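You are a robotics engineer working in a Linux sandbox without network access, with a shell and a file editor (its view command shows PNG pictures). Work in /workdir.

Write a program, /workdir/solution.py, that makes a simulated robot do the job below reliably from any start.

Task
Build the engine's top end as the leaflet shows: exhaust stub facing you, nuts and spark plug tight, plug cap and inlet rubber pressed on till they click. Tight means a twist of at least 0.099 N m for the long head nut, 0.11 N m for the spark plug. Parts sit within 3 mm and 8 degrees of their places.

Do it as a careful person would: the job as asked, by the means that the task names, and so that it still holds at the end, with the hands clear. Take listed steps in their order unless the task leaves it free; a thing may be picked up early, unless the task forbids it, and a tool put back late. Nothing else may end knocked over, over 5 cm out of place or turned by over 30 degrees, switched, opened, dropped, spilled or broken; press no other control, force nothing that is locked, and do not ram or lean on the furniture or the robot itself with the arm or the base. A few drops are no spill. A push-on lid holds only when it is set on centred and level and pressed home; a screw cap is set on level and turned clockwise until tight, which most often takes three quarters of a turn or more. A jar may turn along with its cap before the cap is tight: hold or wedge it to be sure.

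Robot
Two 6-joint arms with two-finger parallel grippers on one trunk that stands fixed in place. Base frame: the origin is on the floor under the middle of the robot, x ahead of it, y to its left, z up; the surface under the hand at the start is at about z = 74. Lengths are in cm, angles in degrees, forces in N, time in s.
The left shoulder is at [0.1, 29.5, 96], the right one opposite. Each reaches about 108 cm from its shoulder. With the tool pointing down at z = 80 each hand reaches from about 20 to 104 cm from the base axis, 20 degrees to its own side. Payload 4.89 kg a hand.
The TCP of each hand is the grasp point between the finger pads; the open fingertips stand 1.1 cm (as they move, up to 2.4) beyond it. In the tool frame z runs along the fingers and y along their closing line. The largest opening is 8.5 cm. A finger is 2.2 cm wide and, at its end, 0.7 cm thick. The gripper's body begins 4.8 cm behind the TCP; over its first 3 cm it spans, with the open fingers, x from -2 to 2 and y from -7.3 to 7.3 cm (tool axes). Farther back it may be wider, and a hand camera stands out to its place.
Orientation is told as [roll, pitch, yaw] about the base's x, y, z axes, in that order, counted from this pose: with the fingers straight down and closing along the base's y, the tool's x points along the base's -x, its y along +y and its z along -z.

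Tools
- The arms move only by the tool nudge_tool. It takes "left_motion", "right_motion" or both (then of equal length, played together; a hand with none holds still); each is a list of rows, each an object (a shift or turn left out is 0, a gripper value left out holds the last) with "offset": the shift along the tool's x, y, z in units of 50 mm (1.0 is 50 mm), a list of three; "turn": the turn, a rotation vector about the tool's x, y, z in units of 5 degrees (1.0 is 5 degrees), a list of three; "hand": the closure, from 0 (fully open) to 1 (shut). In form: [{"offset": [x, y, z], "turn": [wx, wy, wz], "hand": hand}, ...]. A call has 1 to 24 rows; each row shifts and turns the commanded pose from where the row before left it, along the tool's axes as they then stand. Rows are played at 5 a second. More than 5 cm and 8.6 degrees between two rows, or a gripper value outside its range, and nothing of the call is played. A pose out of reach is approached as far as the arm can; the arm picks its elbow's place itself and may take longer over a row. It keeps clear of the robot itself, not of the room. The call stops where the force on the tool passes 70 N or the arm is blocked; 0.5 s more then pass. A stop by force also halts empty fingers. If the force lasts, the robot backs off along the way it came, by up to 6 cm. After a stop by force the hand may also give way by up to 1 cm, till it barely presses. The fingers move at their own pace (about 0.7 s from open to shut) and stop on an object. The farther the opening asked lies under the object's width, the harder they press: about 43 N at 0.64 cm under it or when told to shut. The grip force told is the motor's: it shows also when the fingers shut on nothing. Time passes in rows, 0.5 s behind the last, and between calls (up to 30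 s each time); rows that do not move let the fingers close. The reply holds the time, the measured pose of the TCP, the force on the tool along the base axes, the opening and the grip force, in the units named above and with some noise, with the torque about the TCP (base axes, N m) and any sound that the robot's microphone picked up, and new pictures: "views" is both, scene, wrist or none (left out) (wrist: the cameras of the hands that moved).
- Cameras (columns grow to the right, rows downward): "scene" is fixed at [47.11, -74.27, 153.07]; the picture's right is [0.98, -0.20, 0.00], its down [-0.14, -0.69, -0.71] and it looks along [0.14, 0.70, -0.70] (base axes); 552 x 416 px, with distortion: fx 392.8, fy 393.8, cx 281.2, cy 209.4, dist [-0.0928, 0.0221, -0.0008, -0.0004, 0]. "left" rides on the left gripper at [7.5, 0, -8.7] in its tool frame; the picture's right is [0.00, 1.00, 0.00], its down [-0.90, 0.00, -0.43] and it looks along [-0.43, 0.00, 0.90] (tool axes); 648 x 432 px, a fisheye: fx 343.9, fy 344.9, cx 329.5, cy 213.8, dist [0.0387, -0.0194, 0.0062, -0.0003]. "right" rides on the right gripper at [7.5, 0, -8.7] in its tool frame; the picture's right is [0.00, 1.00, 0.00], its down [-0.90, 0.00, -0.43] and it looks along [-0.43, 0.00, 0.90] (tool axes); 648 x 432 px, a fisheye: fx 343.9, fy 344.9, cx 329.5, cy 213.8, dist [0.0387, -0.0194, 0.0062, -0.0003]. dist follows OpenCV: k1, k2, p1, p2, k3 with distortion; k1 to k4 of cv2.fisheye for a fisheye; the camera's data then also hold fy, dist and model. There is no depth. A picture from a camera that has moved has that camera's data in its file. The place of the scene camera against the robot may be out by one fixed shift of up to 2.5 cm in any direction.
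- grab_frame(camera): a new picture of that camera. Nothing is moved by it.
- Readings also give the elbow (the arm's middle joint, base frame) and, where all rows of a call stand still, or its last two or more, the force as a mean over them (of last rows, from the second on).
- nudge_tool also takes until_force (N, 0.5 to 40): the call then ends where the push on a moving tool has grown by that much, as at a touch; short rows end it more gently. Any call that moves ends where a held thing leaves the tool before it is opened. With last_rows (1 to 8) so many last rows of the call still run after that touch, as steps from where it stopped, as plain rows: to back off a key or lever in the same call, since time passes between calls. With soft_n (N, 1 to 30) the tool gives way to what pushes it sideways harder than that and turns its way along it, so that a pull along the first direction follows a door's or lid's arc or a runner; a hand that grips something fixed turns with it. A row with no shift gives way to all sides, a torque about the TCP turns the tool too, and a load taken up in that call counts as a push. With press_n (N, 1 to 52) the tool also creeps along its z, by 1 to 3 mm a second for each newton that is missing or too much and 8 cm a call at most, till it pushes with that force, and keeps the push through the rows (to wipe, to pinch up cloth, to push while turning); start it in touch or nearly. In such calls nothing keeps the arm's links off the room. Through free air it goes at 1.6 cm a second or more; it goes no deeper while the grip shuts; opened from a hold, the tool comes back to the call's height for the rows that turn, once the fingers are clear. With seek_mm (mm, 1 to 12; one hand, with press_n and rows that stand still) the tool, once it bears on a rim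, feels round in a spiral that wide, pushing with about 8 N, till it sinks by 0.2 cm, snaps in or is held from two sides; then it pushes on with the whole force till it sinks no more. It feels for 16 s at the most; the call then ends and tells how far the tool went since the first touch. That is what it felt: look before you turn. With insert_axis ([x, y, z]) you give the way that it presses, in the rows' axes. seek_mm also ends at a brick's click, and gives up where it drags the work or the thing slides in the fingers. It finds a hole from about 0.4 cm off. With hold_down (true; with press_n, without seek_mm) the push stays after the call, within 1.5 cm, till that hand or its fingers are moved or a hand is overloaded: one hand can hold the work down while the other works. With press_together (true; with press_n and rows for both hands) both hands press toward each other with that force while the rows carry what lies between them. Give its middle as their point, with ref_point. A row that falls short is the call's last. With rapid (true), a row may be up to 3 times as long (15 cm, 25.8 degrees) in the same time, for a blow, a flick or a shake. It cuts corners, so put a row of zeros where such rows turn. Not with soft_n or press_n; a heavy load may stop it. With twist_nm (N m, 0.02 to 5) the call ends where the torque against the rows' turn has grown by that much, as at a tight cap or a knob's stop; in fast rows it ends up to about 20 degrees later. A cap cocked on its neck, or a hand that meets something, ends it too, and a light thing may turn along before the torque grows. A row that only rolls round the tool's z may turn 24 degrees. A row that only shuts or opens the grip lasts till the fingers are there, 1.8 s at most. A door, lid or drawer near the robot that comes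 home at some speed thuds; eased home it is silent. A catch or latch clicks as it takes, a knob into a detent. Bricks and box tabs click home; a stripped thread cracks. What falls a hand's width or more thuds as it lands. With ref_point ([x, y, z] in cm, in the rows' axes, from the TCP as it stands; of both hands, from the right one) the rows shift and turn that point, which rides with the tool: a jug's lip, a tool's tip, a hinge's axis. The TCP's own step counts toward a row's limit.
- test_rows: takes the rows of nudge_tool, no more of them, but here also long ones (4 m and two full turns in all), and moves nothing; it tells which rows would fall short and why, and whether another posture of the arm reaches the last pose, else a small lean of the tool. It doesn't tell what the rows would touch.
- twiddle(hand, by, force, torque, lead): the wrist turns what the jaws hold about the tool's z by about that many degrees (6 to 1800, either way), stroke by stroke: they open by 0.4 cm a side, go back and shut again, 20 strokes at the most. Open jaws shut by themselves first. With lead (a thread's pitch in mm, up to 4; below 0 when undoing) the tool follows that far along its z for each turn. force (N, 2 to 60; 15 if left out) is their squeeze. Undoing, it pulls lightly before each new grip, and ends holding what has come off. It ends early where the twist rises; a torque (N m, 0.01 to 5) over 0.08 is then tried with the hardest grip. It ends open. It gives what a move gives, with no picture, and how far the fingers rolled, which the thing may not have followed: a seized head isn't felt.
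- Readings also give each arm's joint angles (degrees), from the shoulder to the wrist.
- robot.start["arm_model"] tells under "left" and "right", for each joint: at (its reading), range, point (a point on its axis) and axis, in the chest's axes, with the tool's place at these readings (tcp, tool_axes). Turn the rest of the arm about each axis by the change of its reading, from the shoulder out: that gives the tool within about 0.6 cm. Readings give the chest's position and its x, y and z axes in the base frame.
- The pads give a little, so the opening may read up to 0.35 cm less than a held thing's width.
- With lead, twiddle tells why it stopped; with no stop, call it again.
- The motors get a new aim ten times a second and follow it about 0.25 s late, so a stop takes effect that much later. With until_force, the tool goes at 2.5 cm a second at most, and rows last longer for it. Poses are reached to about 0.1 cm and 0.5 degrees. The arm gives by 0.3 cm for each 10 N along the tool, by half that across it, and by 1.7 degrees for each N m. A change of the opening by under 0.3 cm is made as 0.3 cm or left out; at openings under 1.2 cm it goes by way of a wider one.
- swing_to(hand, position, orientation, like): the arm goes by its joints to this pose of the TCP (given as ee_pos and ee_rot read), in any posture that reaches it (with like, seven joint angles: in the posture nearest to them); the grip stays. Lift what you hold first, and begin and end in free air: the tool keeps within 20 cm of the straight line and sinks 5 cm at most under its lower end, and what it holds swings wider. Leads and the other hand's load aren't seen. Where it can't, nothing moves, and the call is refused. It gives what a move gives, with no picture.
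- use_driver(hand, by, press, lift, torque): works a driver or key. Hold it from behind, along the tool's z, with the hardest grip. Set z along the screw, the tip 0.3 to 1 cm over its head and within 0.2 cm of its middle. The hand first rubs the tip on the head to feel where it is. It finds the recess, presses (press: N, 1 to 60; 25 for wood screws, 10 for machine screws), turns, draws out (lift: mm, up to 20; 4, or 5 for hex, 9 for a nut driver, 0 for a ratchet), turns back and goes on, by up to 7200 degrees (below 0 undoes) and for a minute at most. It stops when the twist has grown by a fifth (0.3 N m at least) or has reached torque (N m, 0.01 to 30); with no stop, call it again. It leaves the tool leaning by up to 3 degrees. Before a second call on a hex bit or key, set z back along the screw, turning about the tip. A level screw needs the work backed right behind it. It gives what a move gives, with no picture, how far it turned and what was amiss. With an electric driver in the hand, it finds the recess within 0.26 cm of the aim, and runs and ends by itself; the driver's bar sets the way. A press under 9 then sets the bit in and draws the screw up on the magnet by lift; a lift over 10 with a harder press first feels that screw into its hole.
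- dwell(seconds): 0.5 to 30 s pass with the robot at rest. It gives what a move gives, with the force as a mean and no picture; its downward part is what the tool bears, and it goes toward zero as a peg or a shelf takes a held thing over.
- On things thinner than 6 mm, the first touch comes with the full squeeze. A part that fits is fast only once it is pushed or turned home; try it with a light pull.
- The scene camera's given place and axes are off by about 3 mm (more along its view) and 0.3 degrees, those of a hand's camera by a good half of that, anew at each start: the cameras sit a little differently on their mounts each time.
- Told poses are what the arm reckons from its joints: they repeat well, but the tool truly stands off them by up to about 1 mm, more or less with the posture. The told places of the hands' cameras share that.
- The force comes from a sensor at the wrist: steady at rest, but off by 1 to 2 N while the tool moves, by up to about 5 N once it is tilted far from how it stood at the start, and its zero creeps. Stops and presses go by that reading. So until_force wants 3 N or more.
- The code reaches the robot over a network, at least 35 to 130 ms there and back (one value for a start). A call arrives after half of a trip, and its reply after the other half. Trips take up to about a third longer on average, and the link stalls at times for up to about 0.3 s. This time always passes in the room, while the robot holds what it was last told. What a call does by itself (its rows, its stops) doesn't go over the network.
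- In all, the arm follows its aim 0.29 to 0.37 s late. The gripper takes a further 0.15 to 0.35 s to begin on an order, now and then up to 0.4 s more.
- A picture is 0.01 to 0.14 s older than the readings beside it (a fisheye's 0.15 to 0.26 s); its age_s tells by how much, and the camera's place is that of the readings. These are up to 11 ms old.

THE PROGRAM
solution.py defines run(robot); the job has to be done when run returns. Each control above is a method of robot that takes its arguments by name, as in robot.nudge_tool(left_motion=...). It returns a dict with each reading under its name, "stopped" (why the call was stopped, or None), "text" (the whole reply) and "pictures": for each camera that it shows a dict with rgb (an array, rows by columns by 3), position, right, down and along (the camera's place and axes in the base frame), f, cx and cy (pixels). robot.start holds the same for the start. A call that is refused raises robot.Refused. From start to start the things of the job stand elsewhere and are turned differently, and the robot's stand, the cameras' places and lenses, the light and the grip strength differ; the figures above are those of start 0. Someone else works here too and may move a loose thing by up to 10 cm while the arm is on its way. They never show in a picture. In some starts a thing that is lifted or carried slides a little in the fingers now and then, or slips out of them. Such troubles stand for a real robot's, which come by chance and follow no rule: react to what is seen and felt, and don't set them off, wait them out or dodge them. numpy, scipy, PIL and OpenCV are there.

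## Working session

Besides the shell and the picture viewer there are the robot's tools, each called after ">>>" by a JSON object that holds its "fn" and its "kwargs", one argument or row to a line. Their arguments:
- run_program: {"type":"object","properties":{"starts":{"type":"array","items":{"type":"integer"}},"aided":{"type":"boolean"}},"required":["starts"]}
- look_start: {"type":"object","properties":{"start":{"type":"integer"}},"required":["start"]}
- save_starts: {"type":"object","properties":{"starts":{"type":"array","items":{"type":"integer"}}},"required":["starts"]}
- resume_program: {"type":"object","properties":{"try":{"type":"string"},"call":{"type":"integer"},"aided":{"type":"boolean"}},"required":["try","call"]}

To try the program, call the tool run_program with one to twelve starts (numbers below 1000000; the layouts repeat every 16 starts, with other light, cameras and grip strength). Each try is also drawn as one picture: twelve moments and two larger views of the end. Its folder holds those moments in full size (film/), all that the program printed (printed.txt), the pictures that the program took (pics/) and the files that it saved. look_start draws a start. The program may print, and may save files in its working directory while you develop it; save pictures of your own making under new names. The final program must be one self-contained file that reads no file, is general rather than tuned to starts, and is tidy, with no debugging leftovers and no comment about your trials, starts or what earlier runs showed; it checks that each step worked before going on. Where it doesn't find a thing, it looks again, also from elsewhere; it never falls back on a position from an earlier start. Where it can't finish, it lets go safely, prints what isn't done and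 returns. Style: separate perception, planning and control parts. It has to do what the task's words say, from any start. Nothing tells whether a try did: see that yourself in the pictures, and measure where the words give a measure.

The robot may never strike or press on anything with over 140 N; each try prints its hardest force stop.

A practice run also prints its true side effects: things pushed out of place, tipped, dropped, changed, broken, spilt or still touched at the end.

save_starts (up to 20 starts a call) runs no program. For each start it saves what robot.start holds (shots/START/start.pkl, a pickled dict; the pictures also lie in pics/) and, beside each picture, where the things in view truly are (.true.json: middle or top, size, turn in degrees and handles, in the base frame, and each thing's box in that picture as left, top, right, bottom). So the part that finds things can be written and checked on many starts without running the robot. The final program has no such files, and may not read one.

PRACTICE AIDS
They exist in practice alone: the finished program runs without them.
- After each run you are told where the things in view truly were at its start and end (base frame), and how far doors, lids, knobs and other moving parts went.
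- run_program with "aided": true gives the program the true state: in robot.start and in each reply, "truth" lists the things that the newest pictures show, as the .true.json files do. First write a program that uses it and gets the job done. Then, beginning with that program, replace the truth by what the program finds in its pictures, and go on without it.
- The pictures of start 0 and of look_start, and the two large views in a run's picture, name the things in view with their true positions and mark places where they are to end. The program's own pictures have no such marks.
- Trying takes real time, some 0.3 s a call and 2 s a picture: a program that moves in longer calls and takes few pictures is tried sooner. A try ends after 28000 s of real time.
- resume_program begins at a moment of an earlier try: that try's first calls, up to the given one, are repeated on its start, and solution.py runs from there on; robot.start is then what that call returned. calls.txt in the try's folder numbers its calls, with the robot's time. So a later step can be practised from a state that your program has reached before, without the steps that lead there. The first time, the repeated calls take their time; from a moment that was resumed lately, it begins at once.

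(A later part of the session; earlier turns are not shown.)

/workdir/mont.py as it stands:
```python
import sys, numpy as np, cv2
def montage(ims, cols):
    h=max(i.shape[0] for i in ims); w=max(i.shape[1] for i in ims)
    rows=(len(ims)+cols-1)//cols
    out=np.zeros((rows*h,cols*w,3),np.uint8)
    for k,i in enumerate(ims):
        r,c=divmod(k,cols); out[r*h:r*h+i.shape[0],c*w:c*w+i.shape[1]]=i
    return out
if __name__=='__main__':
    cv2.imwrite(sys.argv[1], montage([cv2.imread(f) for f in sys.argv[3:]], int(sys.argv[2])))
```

```bash
cd /workdir && ls -la . src dev runs && cat src/a_geometry.py
```

```text
.:
total 52
drwxr-xr-x  9 agent agent 4096 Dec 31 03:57 .
drwxr-xr-x 22 root  root  4096 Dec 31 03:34 ..
drwxr-xr-x  2 agent agent 4096 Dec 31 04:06 dev
-rw-r--r--  1 agent agent  437 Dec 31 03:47 mont.py
drwxr-xr-x  2 agent agent 4096 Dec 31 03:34 pics
drwxr-xr-x  5 agent agent 4096 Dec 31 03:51 runs
drwxr-xr-x 58 agent agent 4096 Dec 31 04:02 shots
-rw-r--r--  1 agent agent 5659 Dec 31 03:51 solution.py
drwxr-xr-x  2 agent agent 4096 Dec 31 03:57 src
drwxr-xr-x  3 agent agent 4096 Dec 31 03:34 start0
drwxr-xr-x  2 agent agent 4096 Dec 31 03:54 v

dev:
total 44
drwxr-xr-x 2 agent agent 4096 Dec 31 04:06 .
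drwxr-xr-x 9 agent agent 4096 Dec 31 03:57 ..
-rw-r--r-- 1 agent agent 3193 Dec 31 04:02 ba.py
-rw-r--r-- 1 agent agent 2366 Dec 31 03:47 base0.py
-rw-r--r-- 1 agent agent 5402 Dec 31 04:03 lib.py
-rw-r--r-- 1 agent agent 1549 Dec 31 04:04 m_eng.py
-rw-r--r-- 1 agent agent 2793 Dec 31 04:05 m_parts.py
-rw-r--r-- 1 agent agent 2041 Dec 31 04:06 m_parts2.py
-rw-r--r-- 1 agent agent 2360 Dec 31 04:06 m_parts3.py
-rw-r--r-- 1 agent agent 2525 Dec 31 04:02 pads.py

runs:
total 20
drwxr-xr-x 5 agent agent 4096 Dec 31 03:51 .
drwxr-xr-x 9 agent agent 4096 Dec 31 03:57 ..
drwxr-xr-x 3 agent agent 4096 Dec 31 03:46 002_start1
drwxr-xr-x 4 agent agent 4096 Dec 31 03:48 003_start0
drwxr-xr-x 4 agent agent 4096 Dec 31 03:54 004_start0

src:
total 32
drwxr-xr-x 2 agent agent 4096 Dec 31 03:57 .
drwxr-xr-x 9 agent agent 4096 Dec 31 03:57 ..
-rw-r--r-- 1 agent agent 7318 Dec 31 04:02 a_geometry.py
-rw-r--r-- 1 agent agent 1929 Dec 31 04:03 b_shapes.py
-rw-r--r-- 1 agent agent 9310 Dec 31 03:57 c_fit.py
import itertools
import math
from dataclasses import dataclass, field

import cv2
import numpy as np
from scipy import ndimage
from scipy.spatial.transform import Rotation

# ======================================================================================
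# Geometry: poses are 4 x 4 matrices, lengths are in cm, angles in degrees
# ======================================================================================

X, Y, Z = np.eye(3)


def unit(v):
    v = np.asarray(v, float)
    return v / np.maximum(np.linalg.norm(v, axis=-1, keepdims=True), 1e-12)


def pose(position=(0, 0, 0), axes=None):
    t = np.eye(4)
    t[:3, 3] = position
    if axes is not None:
        t[:3, :3] = axes
    return t


def shift(x=0.0, y=0.0, z=0.0):
    return pose((x, y, z))


def turn(axis, degrees):
    return pose(axes=Rotation.from_rotvec(unit(axis) * math.radians(degrees)).as_matrix())


def inverse(t):
    return pose(-t[:3, :3].T @ t[:3, 3], t[:3, :3].T)


def apply(t, points):
    return np.asarray(points, float) @ t[:3, :3].T + t[:3, 3]


def moved(t, offset):
    return pose(t[:3, 3] + offset, t[:3, :3])


def rotation_between(a, b):
    """Rotation vector (base axes, radians) that takes the axes of pose a to those of pose b."""
    return Rotation.from_matrix(b[:3, :3] @ a[:3, :3].T).as_rotvec()


def angle_between(u, v):
    return math.degrees(math.acos(np.clip(unit(u) @ unit(v), -1, 1)))


def heading(direction):
    return math.degrees(math.atan2(direction[1], direction[0]))


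def level(degrees):
    return np.array([math.cos(math.radians(degrees)), math.sin(math.radians(degrees)), 0.0])


def wrap(degrees, period=360.0):
    return (degrees + period / 2) % period - period / 2


def flat_distance(a, b):
    return math.hypot(a[0] - b[0], a[1] - b[1])


def upright(position, yaw=0.0):
    return pose(position) @ turn(Z, yaw)


def circle(radius, x=0.0, y=0.0, corners=32, phase=0.0):
    a = np.radians(phase) + np.arange(corners) * 2 * np.pi / corners
    return np.c_[x + radius * np.cos(a), y + radius * np.sin(a)]


def hexagon(across_flats):
    return circle(across_flats / math.sqrt(3), corners=6, phase=30)


def rectangle(x0, x1, y0, y1):
    return np.array([[x0, y0], [x1, y0], [x1, y1], [x0, y1]], float)


def rounded_square(side, radius):
    a = np.radians([q * 90 + k * 18 for q in range(4) for k in range(6)])
    middles = np.repeat([[1, 1], [-1, 1], [-1, -1], [1, -1]], 6, axis=0) * (side / 2 - radius)
    return middles + radius * np.c_[np.cos(a), np.sin(a)]


class Prism:
    """A convex outline drawn up from z0 to z1, narrowed to `taper` at the top and set at `place`.

    tone is +1 for a thing brighter than its background, -1 for a darker one, 0 if it may be either.
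    edges names those worth looking for: t(op), b(ottom), s(ides).
    """

    def __init__(self, outline, z0, z1, taper=1.0, place=np.eye(4), tone=0, edges='tbs'):
        middle = outline.mean(0)
        low = np.c_[outline, np.full(len(outline), z0)]
        high = np.c_[middle + (outline - middle) * taper, np.full(len(outline), z1)]
        self.low, self.high = apply(place, low), apply(place, high)
        self.up = place[:3, 2]
        self.sides = unit(np.cross(np.roll(self.low, -1, 0) - self.low, self.high - self.low))
        self.normals = np.vstack([self.sides, self.up, -self.up])
        self.offsets = np.sum(self.normals * np.vstack([self.low, self.high[:1], self.low[:1]]), 1)
        self.tone, self.edges = tone, edges

    def segments(self):
        """Each edge as (start, end, normal of one face, normal of the other, tone, always shown)."""
        for i, side in enumerate(self.sides):
            j = (i + 1) % len(self.sides)
            if 't' in self.edges:
                yield self.high[i], self.high[j], self.up, side, self.tone, False
            if 'b' in self.edges:
                yield self.low[i], self.low[j], -self.up, side, self.tone, False
            if 's' in self.edges:
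                yield self.low[i], self.high[i], self.sides[i - 1], side, self.tone, False

    def distance(self, points):
        """A lower bound of the distance from the solid, negative inside."""
        return (points @ self.normals.T - self.offsets).max(-1)

    def hides(self, points, eye, grown=-0.02):
        start = points @ self.normals.T - self.offsets - grown
        rate = (eye - points) @ self.normals.T
        crossing = -start / np.where(np.abs(rate) < 1e-9, 1e-9, rate)
        enter = np.where(rate < 0, crossing, 0).max(1)
        leave = np.where(rate >= 0, crossing, 1).min(1)
        return np.maximum(enter, 0) < np.minimum(leave, 1)


class Mark:
    """An outline on a flat face that looks up (or down): a hole or a patch. tone is that of its inside."""

    def __init__(self, outline, z, tone=-1, facing=1):
        self.points = np.c_[outline, np.full(len(outline), z)]
        self.tone, self.facing = tone, facing

    def segments(self):
        for a, b in zip(self.points, np.roll(self.points, -1, 0)):
            yield a, b, Z * self.facing, unit(np.cross(b - a, Z)), self.tone, True


class Line:
    """A single edge that shows from the side `facing`; tone is that of the side away from `outward`."""

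    def __init__(self, start, end, facing, outward, tone):
        self.edge = np.array(start, float), np.array(end, float), facing, outward, tone, True

    def segments(self):
        yield self.edge


class Shape:
    """A rigid thing made of prisms and marks, with its edges sampled every `spacing`."""

    def __init__(self, pieces, spacing=0.25):
        self.solids = [p for p in pieces if isinstance(p, Prism)]
        rows = []
        for a, b, first, second, tone, mark in (s for p in pieces for s in p.segments()):
            count = max(1, round(np.linalg.norm(b - a) / spacing))
            for k in range(count):
                rows.append(np.r_[a + (b - a) * (k + 0.5) / count, unit(b - a), first, second, tone, mark])
        rows = np.array(rows).reshape(-1, 14)
        self.points, self.tangents, self.first, self.second = (rows[:, i:i + 3] for i in (0, 3, 6, 9))
        self.tones, self.marks = rows[:, 12], rows[:, 13] > 0
        self.creases = np.sum(self.first * self.second, 1) < 0.6
        self.corners = np.vstack([np.r_[s.low, s.high] for s in self.solids] or [self.points])

    def hides(self, points, eye, grown=-0.02):
        hidden = np.zeros(len(points), bool)
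        for solid in self.solids:
            hidden |= solid.hides(points, eye, grown)
        return hidden

    def distance(self, points):
        return np.min([s.distance(points) for s in self.solids], 0)

    def edges_seen_from(self, eye, creases=True):
        """Points, tangents, outward directions and tones of the edges that show from `eye`."""
        toward = eye - self.points
        first, second = np.sum(self.first * toward, 1) > 0, np.sum(self.second * toward, 1) > 0
        outline = (first != second) & ~self.marks
        shown = outline | (self.marks & first) | (creases & self.creases & first & second & ~self.marks)
        shown[shown] = ~self.hides(self.points[shown], eye)
        outward = np.where(self.marks[:, None], self.second, self.first + self.second)
        return self.points[shown], self.tangents[shown], unit(outward[shown]), (self.tones * (outline | self.marks))[shown]
```

```bash
cd /workdir && cat src/b_shapes.py src/c_fit.py && cat dev/lib.py
```

```text
# ======================================================================================
# What the hand and the things of the job look like
# ======================================================================================

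CAMERA_MOUNT = pose((7.5, 0, -8.7)) @ turn(Y, -25.5) @ turn(Z, 90)
FULL_OPENING = 8.53


def fingertip(width):
    """How far the fingertips stand beyond the TCP at this opening."""
    return float(np.interp(width, [0, 1.7, 2.5, 3.4, 4.25, 5.4, 6.44, 7.5, 8.53],
                           [2.42, 2.44, 2.41, 2.35, 2.26, 2.08, 1.85, 1.53, 1.1]))


def open_pad_edges():
    """The sharp edges of the fully open fingers, against which a hand camera's seat is measured."""
    lines = []
    for s in (-1, 1):
        lines += [Line((1.1, s * 4.421, -2.5), (1.1, s * 4.421, 0.6), X, s * Y, -1),
                  Line((1.1, s * 4.935, -2.5), (1.1, s * 4.935, -0.4), X, s * Y, 1),
                  Line((1.1, s * 4.515, -2.584), (1.1, s * 4.815, -2.584), X, -Z, 1),
                  Line((-1.1, s * 4.275, -2.3), (-1.1, s * 4.275, 0.6), X, -s * Y, -1),
                  Line((-0.7, s * 4.265, 1.153), (0.7, s * 4.265, 1.153), X, Z, -1),
                  Line((1.0, s * 4.315, 0.964), (1.0, s * 4.515, 0.964), X, Z, -1)]
    return Shape(lines, 0.05)


def hand_shape(width):
    """The fingers, their links and the gripper's body as the hand's own camera sees them."""
    tip, half = fingertip(width), width / 2
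    pieces = [Prism(rectangle(-2.0, 2.0, -7.3, 7.3), -9.0, -5.6, edges='')]
    for s in (-1, 1):
        pieces += [Prism(rectangle(-1.1, 1.1, *sorted((s * half, s * (half + 0.75)))), tip - 3.75, tip, edges=''),
                   Prism(rectangle(-0.8, 0.8, *sorted((s * half, s * (half + 1.4)))), tip - 4.5, tip - 0.6, edges=''),
                   Prism(rectangle(-1.95, 1.95, *sorted((s * (half + 0.2), s * (half + 3.4)))), -8.0, tip - 3.7, edges='')]
    return Shape(pieces)


# ======================================================================================
# Perception: pictures, and fitting a shape's edges to them
# ======================================================================================

def sample(image, uv):
    """Bilinear values of an image at the pixels uv (any leading dimensions)."""
    flat = np.nan_to_num(uv, nan=-9.0).reshape(-1, 2).astype(np.float32)
    width = 1000
    padded = np.resize(flat, (-(-len(flat) // width), width, 2))
    values = cv2.remap(image, padded, None, cv2.INTER_LINEAR, borderMode=cv2.BORDER_REPLICATE)
    return values.reshape((-1,) + image.shape[2:])[:len(flat)].reshape(uv.shape[:-1] + image.shape[2:])


class View:
    """A fisheye picture with the pose of its camera (x right, y down, z ahead) and of the hand that bears it."""

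    def __init__(self, picture, camera, tool, width):
        self.rgb = np.asarray(picture['rgb'], np.float32)
        self.focal = np.array([picture['f'], picture['fy']], float)
        self.centre = np.array([picture['cx'], picture['cy']], float)
        self.distortion = np.array(picture['dist'], float)[:4]
        self.camera, self.tool, self.width = camera, tool, width
        self.eye = camera[:3, 3]
        self.size = np.array(self.rgb.shape[1::-1])
        self.smooth = cv2.GaussianBlur(self.rgb, (0, 0), 0.7)
        self.cache = {}

    def project(self, points):
        local = (points - self.eye) @ self.camera[:3, :3]
        radius = np.maximum(np.hypot(local[..., 0], local[..., 1]), 1e-9)
        theta = np.minimum(np.arctan2(radius, local[..., 2]), 1.5)
        k, t = self.distortion, theta * theta
        bent = theta * (1 + t * (k[0] + t * (k[1] + t * (k[2] + t * k[3]))))
        return local[..., :2] * (bent / radius)[..., None] * self.focal + self.centre

    def rays(self, uv):
        xy = (np.asarray(uv, float) - self.centre) / self.focal
        bent = np.maximum(np.linalg.norm(xy, axis=-1, keepdims=True), 1e-9)
        theta, k = bent, self.distortion
        for _ in range(5):
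            t = theta * theta
            theta = bent / (1 + t * (k[0] + t * (k[1] + t * (k[2] + t * k[3]))))
        return np.concatenate([xy / bent * np.sin(theta), np.cos(theta)], -1) @ self.camera[:3, :3].T

    def on_level(self, uv, z):
        rays = self.rays(uv)
        return self.eye + rays * (z - self.eye[2]) / np.minimum(rays[..., 2:], -1e-3)

    def inside(self, uv, margin=4):
        return np.all((uv >= margin) & (uv <= self.size - 1 - margin), -1)

    def behind_hand(self, points, grown=0.1):
        to_tool = inverse(self.tool)
        return hand_shape(self.width).hides(apply(to_tool, points), apply(to_tool, self.eye), grown)


@dataclass
class Fit:
    pose: np.ndarray
    support: float
    count: int
    spread: np.ndarray = None


class EdgeFitter:
    """Finds the pose of a shape from its edges in some views.

    `tint` weighs red, green and blue into the channel in which the shape's tones hold.
    `others` are (shape, pose) pairs that may hide it. With `riding`, poses count from each view's tool.
    """

    def __init__(self, shape, views, tint=(0.33, 0.34, 0.33), others=(), creases=True, riding=False, hand=True):
        self.shape, self.views, self.others = shape, views, others
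        self.tint, self.creases, self.riding, self.hand = np.array(tint, np.float32), creases, riding, hand

    def edges(self, view, place):
        """The visible edge points (in the shape's frame), their normals in the picture and their tones."""
        place = view.tool @ place if self.riding else place
        points, tangents, outward, tones = self.shape.edges_seen_from(apply(inverse(place), view.eye), self.creases)
        world = apply(place, points)
        uv = view.project(world)
        along = view.project(apply(place, points + 0.02 * tangents)) - uv
        out = view.project(apply(place, points + 0.02 * outward)) - uv
        normals = unit(along[:, ::-1] * [1, -1])
        normals *= np.where(np.sum(normals * out, 1) < 0, -1, 1)[:, None]
        scale = 0.02 * view.focal[0] / np.linalg.norm(world - view.eye, axis=1)
        keep = view.inside(uv) & (np.linalg.norm(along, axis=1) > 0.2 * scale)
        if self.hand:
            keep &= ~view.behind_hand(world)
        for shape, where in self.others:
            back = inverse(where)
            keep[keep] = ~shape.hides(apply(back, world[keep]), apply(back, view.eye))
        return points[keep], normals[keep], tones[keep]

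    def strength(self, change, tones):
        """How much a colour change per pixel (outward) looks like an edge of these tones."""
        signed = np.maximum(-tones * (change @ self.tint), 0)
        return np.where(tones == 0, np.sqrt(np.mean(change ** 2, -1)), signed)

    def search(self, starts, offsets, blur=1.5, keep=1):
        """The best-looking poses among `starts` each moved by each of `offsets`, as (score, pose)."""
        found = []
        for place in starts:
            total, count = np.zeros(len(offsets)), 0
            for view in self.views:
                points, normals, tones = self.edges(view, place)
                if not len(points):
                    continue
                thin = max(1, len(points) // 150)
                points, normals, tones = points[::thin], normals[::thin], tones[::thin]
                if blur not in view.cache:
                    view.cache[blur] = cv2.GaussianBlur(view.rgb, (0, 0), blur)
                trial = apply(place, points) + offsets[:, None]
                uv = view.project(apply(view.tool, trial) if self.riding else trial)
                change = sample(view.cache[blur], uv + blur * normals) - sample(view.cache[blur], uv - blur * normals)
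                strength = self.strength(change, tones)
                total += np.sum(strength / (strength + 25), 1)
                count += len(points)
            best = int(np.argmax(total))
            found.append((total[best] / (count + 10), moved(place, offsets[best])))
        return sorted(found, key=lambda f: -f[0])[:keep]

    def match(self, view, uv, normals, tones, reach):
        """Distance to the likeliest edge along each normal, and that edge's strength."""
        steps = np.arange(-reach - 1.5, reach + 1.6, 0.5)
        line = uv[:, None] + steps[:, None] * normals[:, None]
        beside = normals[:, None, ::-1] * [1, -1]
        profile = sum(sample(view.smooth, line + k * beside) for k in (-1, 0, 1)) / 3
        strength = self.strength(profile[:, 2:] - profile[:, :-2], tones[:, None])
        steps = steps[2:-2]
        before, middle, after = strength[:, :-2], strength[:, 1:-1], strength[:, 2:]
        merit = np.where((middle >= before) & (middle > after), middle / (middle + 12), 0) * np.exp(-0.7 * (steps / reach) ** 2)
        best = np.argmax(merit, 1)
        pick = np.arange(len(uv)), best
        bend = np.minimum(before[pick] - 2 * middle[pick] + after[pick], -1e-6)
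        distance = steps[best] + 0.25 * np.clip((before[pick] - after[pick]) / bend, -1, 1)
        return distance, np.where(merit[pick] > 0, middle[pick], 0)

    def refine(self, place, freedom, reaches=(5, 4, 3, 2, 2, 1.5), about=None):
        """Least squares on edge distances. freedom: how far the pose may be off, in x, y, z and about them."""
        freedom = np.maximum(np.asarray(freedom, float), 1e-4) * np.r_[1, 1, 1, np.radians([1, 1, 1])]
        prior, total = np.diag(freedom ** -2.0), np.zeros(6)
        support, count, information = 0.0, 0, prior
        for reach in reaches:
            pivot = place[:3, 3] if about is None else about
            slopes, distances, strengths = [np.zeros((0, 6))], [np.zeros(0)], [np.zeros(0)]
            for view in self.views:
                points, normals, tones = self.edges(view, place)
                if not len(points):
                    continue
                frame = view.tool if self.riding else np.eye(4)
                points = apply(place, points)
                uv = view.project(apply(frame, points))
                distance, strength = self.match(view, uv, normals, tones, reach)
                slope = np.stack([np.sum((view.project(apply(frame, points + 1e-3 * e)) - uv) * normals, 1) * 1e3
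                                  for e in (X, Y, Z)], 1)
                slopes.append(np.c_[slope, np.cross(points - pivot, slope)])
                distances.append(distance)
                strengths.append(strength)
            slope, distance, strength = np.vstack(slopes), np.concatenate(distances), np.concatenate(strengths)
            step = np.zeros(6)
            for _ in range(4):
                weight = strength ** 2 / (strength ** 2 + 36) / (1 + ((distance - slope @ step) / (0.3 * reach)) ** 2) ** 2
                information = prior + (slope.T * weight) @ slope
                step = np.linalg.solve(information, (slope.T * weight) @ distance - prior @ total)
            total += step
            spin = pose(axes=Rotation.from_rotvec(step[3:]).as_matrix())
            place = pose(pivot + step[:3]) @ spin @ pose(-pivot) @ place
            count = len(distance)
            support = float(np.sum((np.abs(distance - slope @ step) < 1.0) & (strength > 3)) / max(count, 1))
        return Fit(place, support, count, np.sqrt(np.diag(np.linalg.inv(information))))
import glob, pickle, sys
sys.path.insert(0,'/workdir')
for _f in sorted(glob.glob('/workdir/src/*.py')):
    exec(compile(open(_f).read(), _f, 'exec'))
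from mont import montage
np.set_printoptions(precision=3,suppress=True,linewidth=170)
def told_axes(p): 
    u,_,vt=np.linalg.svd(np.array([p['right'],p['down'],p['along']]).T); return u@vt
def mkview(p, tcp, w, mount=None):
    R=told_axes(p)@CAMERA_MOUNT[:3,:3].T
    tool=pose(tcp,R)
    return View(p, tool@(CAMERA_MOUNT if mount is None else mount), tool, w)
def startview(s,c,mount=None):
    d=pickle.load(open(f'/workdir/shots/{s}/start.pkl','rb'))
    return mkview(d['pictures'][c], d[c+'_ee_pos'], d[c+'_width'], mount)
def overlay(view, pts_list, zoom=4, pad=15, gamma=1.0, centre=None, half=None, flip=True):
    """pts_list: list of world point arrays"""
    uvs=[view.project(p) for p in pts_list]
    allp=np.vstack(uvs) if uvs else None
    if centre is None:
        lo=np.maximum(allp.min(0)-pad,0).astype(int); hi=np.minimum(allp.max(0)+pad,view.size).astype(int)
    else:
        c=view.project(np.array(centre,float)) if len(centre)==3 else np.array(centre)
        lo=np.maximum(c-half,0).astype(int); hi=np.minimum(c+half,view.size).astype(int)
    if (hi-lo).min()<2: return np.zeros((10,10,3),np.uint8)
    im=((view.rgb[lo[1]:hi[1],lo[0]:hi[0],::-1]/255)**gamma*255).astype(np.uint8)
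    im=cv2.resize(im,None,fx=zoom,fy=zoom,interpolation=cv2.INTER_CUBIC)
    for uv,col in zip(uvs,itertools.cycle([(0,0,255),(0,255,0),(255,0,255),(255,255,0),(0,255,255)])):
        for q in uv:
            q=((q-lo+0.5)*zoom-0.5)
            if np.abs(q).max()<5000: cv2.circle(im,(int(round(q[0]*4)),int(round(q[1]*4))),4,col,-1,cv2.LINE_AA,2)
    return np.ascontiguousarray(im[::-1,::-1]) if flip else im
def drawfit(f, place, zoom=4, **kw):
    out=[]
    for v in f.views:
        p=f.edges(v,place)[0]
        if len(p): out.append(overlay(v,[apply(v.tool@place if f.riding else place,p)],zoom,**kw))
    return out
def save(ims,cols=2,name='a'):
    cv2.imwrite(f'/workdir/v/{name}.png',montage(ims,cols))
def calib(p,tcp):
    v=mkview(p,tcp,8.53); f=EdgeFitter(open_pad_edges(),[v],riding=True,hand=False)
    g=np.array([[x,y,z] for x in np.arange(-.5,.51,.05) for y in np.arange(-.5,.51,.05) for z in (-.4,-.2,0,.2,.4)])
    r=f.refine(f.search([np.eye(4)],g,1.0)[0][1],[.3,.3,.3,.15,.15,.15],reaches=(3,2,2,1.5),about=CAMERA_MOUNT[:3,3])
    return inverse(r.pose)@CAMERA_MOUNT
def loadviews(path):
    P=pickle.load(open(path,'rb')); M={}
    for n,p in P.items():
        if p['side'] not in M and p['w']>8.4: M[p['side']]=calib(p,p['tcp'])
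    return {n:mkview(p,p['tcp'],p['w'],M[p['side']]) for n,p in P.items()}
def tri(obs,flip=True):
    A=np.zeros((3,3));b=np.zeros(3)
    for v,uv in obs:
        r=v.rays(np.array([647-uv[0],431-uv[1]] if flip else uv,float));M=np.eye(3)-np.outer(r,r);A+=M;b+=M@v.eye
    return np.linalg.solve(A,b)
def ortho(v,frame,half,res=0.02,grid=1.0,gamma=1.0):
    """frame x -> up in image, y -> left"""
    g=np.arange(half,-half,-res); G=np.stack(np.meshgrid(g,g,indexing='ij'),-1); G=np.dstack([G,np.zeros(G.shape[:2])])
    uv=v.project(apply(frame,G)).astype(np.float32)
    im=cv2.remap(v.rgb,uv,None,cv2.INTER_CUBIC)[...,::-1]; im=np.ascontiguousarray(((np.clip(im,0,255)/255)**gamma*255).astype(np.uint8))
    if grid:
        for a in np.arange(-int(half),half,grid):
            for b in np.arange(-int(half),half,grid):
                cv2.circle(im,(int(round((half-b)/res)),int(round((half-a)/res))),2 if (a==0 or b==0) else 1,(0,0,255),-1)
    return im
def fitdims(make,q,views,place,freedom,steps=6,fixed=(),reach=(3,3,2,2,1.5,1.5),**kw):
    q=dict(q); names=[k for k in q if k not in fixed]
    for it in range(steps):
        sh=make(**q); f=EdgeFitter(sh,views,**kw); r=f.refine(place,freedom,reaches=(reach[it],)*2); place=r.pose
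        from scipy.spatial import cKDTree
        alts=[]
        for k in names:
            s2=make(**{**q,k:q[k]+1e-4})
            if len(s2.points)!=len(sh.points): s2=make(**{**q,k:q[k]-1e-4}); alts.append((sh.points-s2.points)/1e-4)
            else: alts.append((s2.points-sh.points)/1e-4)
        tree=cKDTree(sh.points); A=[];D=[];W=[]
        fr=np.maximum(freedom,1e-4)*np.r_[1,1,1,np.radians([1,1,1])]
        for v in views:
            p,n,t=f.edges(v,place)
            if not len(p): continue
            idx=tree.query(p)[1]; w=apply(place,p); uv=v.project(w); d,st=f.match(v,uv,n,t,reach[it])
            S=np.stack([np.sum((v.project(w+1e-3*e)-uv)*n,1)*1e3 for e in (X,Y,Z)],1)
            A.append(np.c_[np.stack([np.sum(S*(a[idx]@place[:3,:3].T),1) for a in alts],1),S,np.cross(w-place[:3,3],S)]);D.append(d);W.append(st**2/(st**2+36))
        A=np.vstack(A);D=np.concatenate(D);W=np.concatenate(W);x=np.zeros(A.shape[1]);pr=np.diag(np.r_[np.full(len(names),4.0),fr**-2.0])
        for _ in range(5):
            w=W/(1+((D-A@x)/(0.4*reach[it]))**2)**2; H=(A.T*w)@A+pr; x=np.linalg.solve(H,(A.T*w)@D)
        for k,dx in zip(names,x): q[k]+=dx
        x=x[len(names):]; place=pose(place[:3,3]+x[:3],Rotation.from_rotvec(x[3:]).as_matrix()@place[:3,:3])
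    sd=np.sqrt(np.diag(np.linalg.inv(H)))
    print(' '.join(f'{k}={q[k]:.3f}({s:.2f})' for k,s in zip(names,sd)),'| at',place[:3,3],'yaw %.2f'%heading(place[:3,0]),'z',place[:3,2],'support %.2f'%r.support)
    return q,place,EdgeFitter(make(**q),views,**kw)
```

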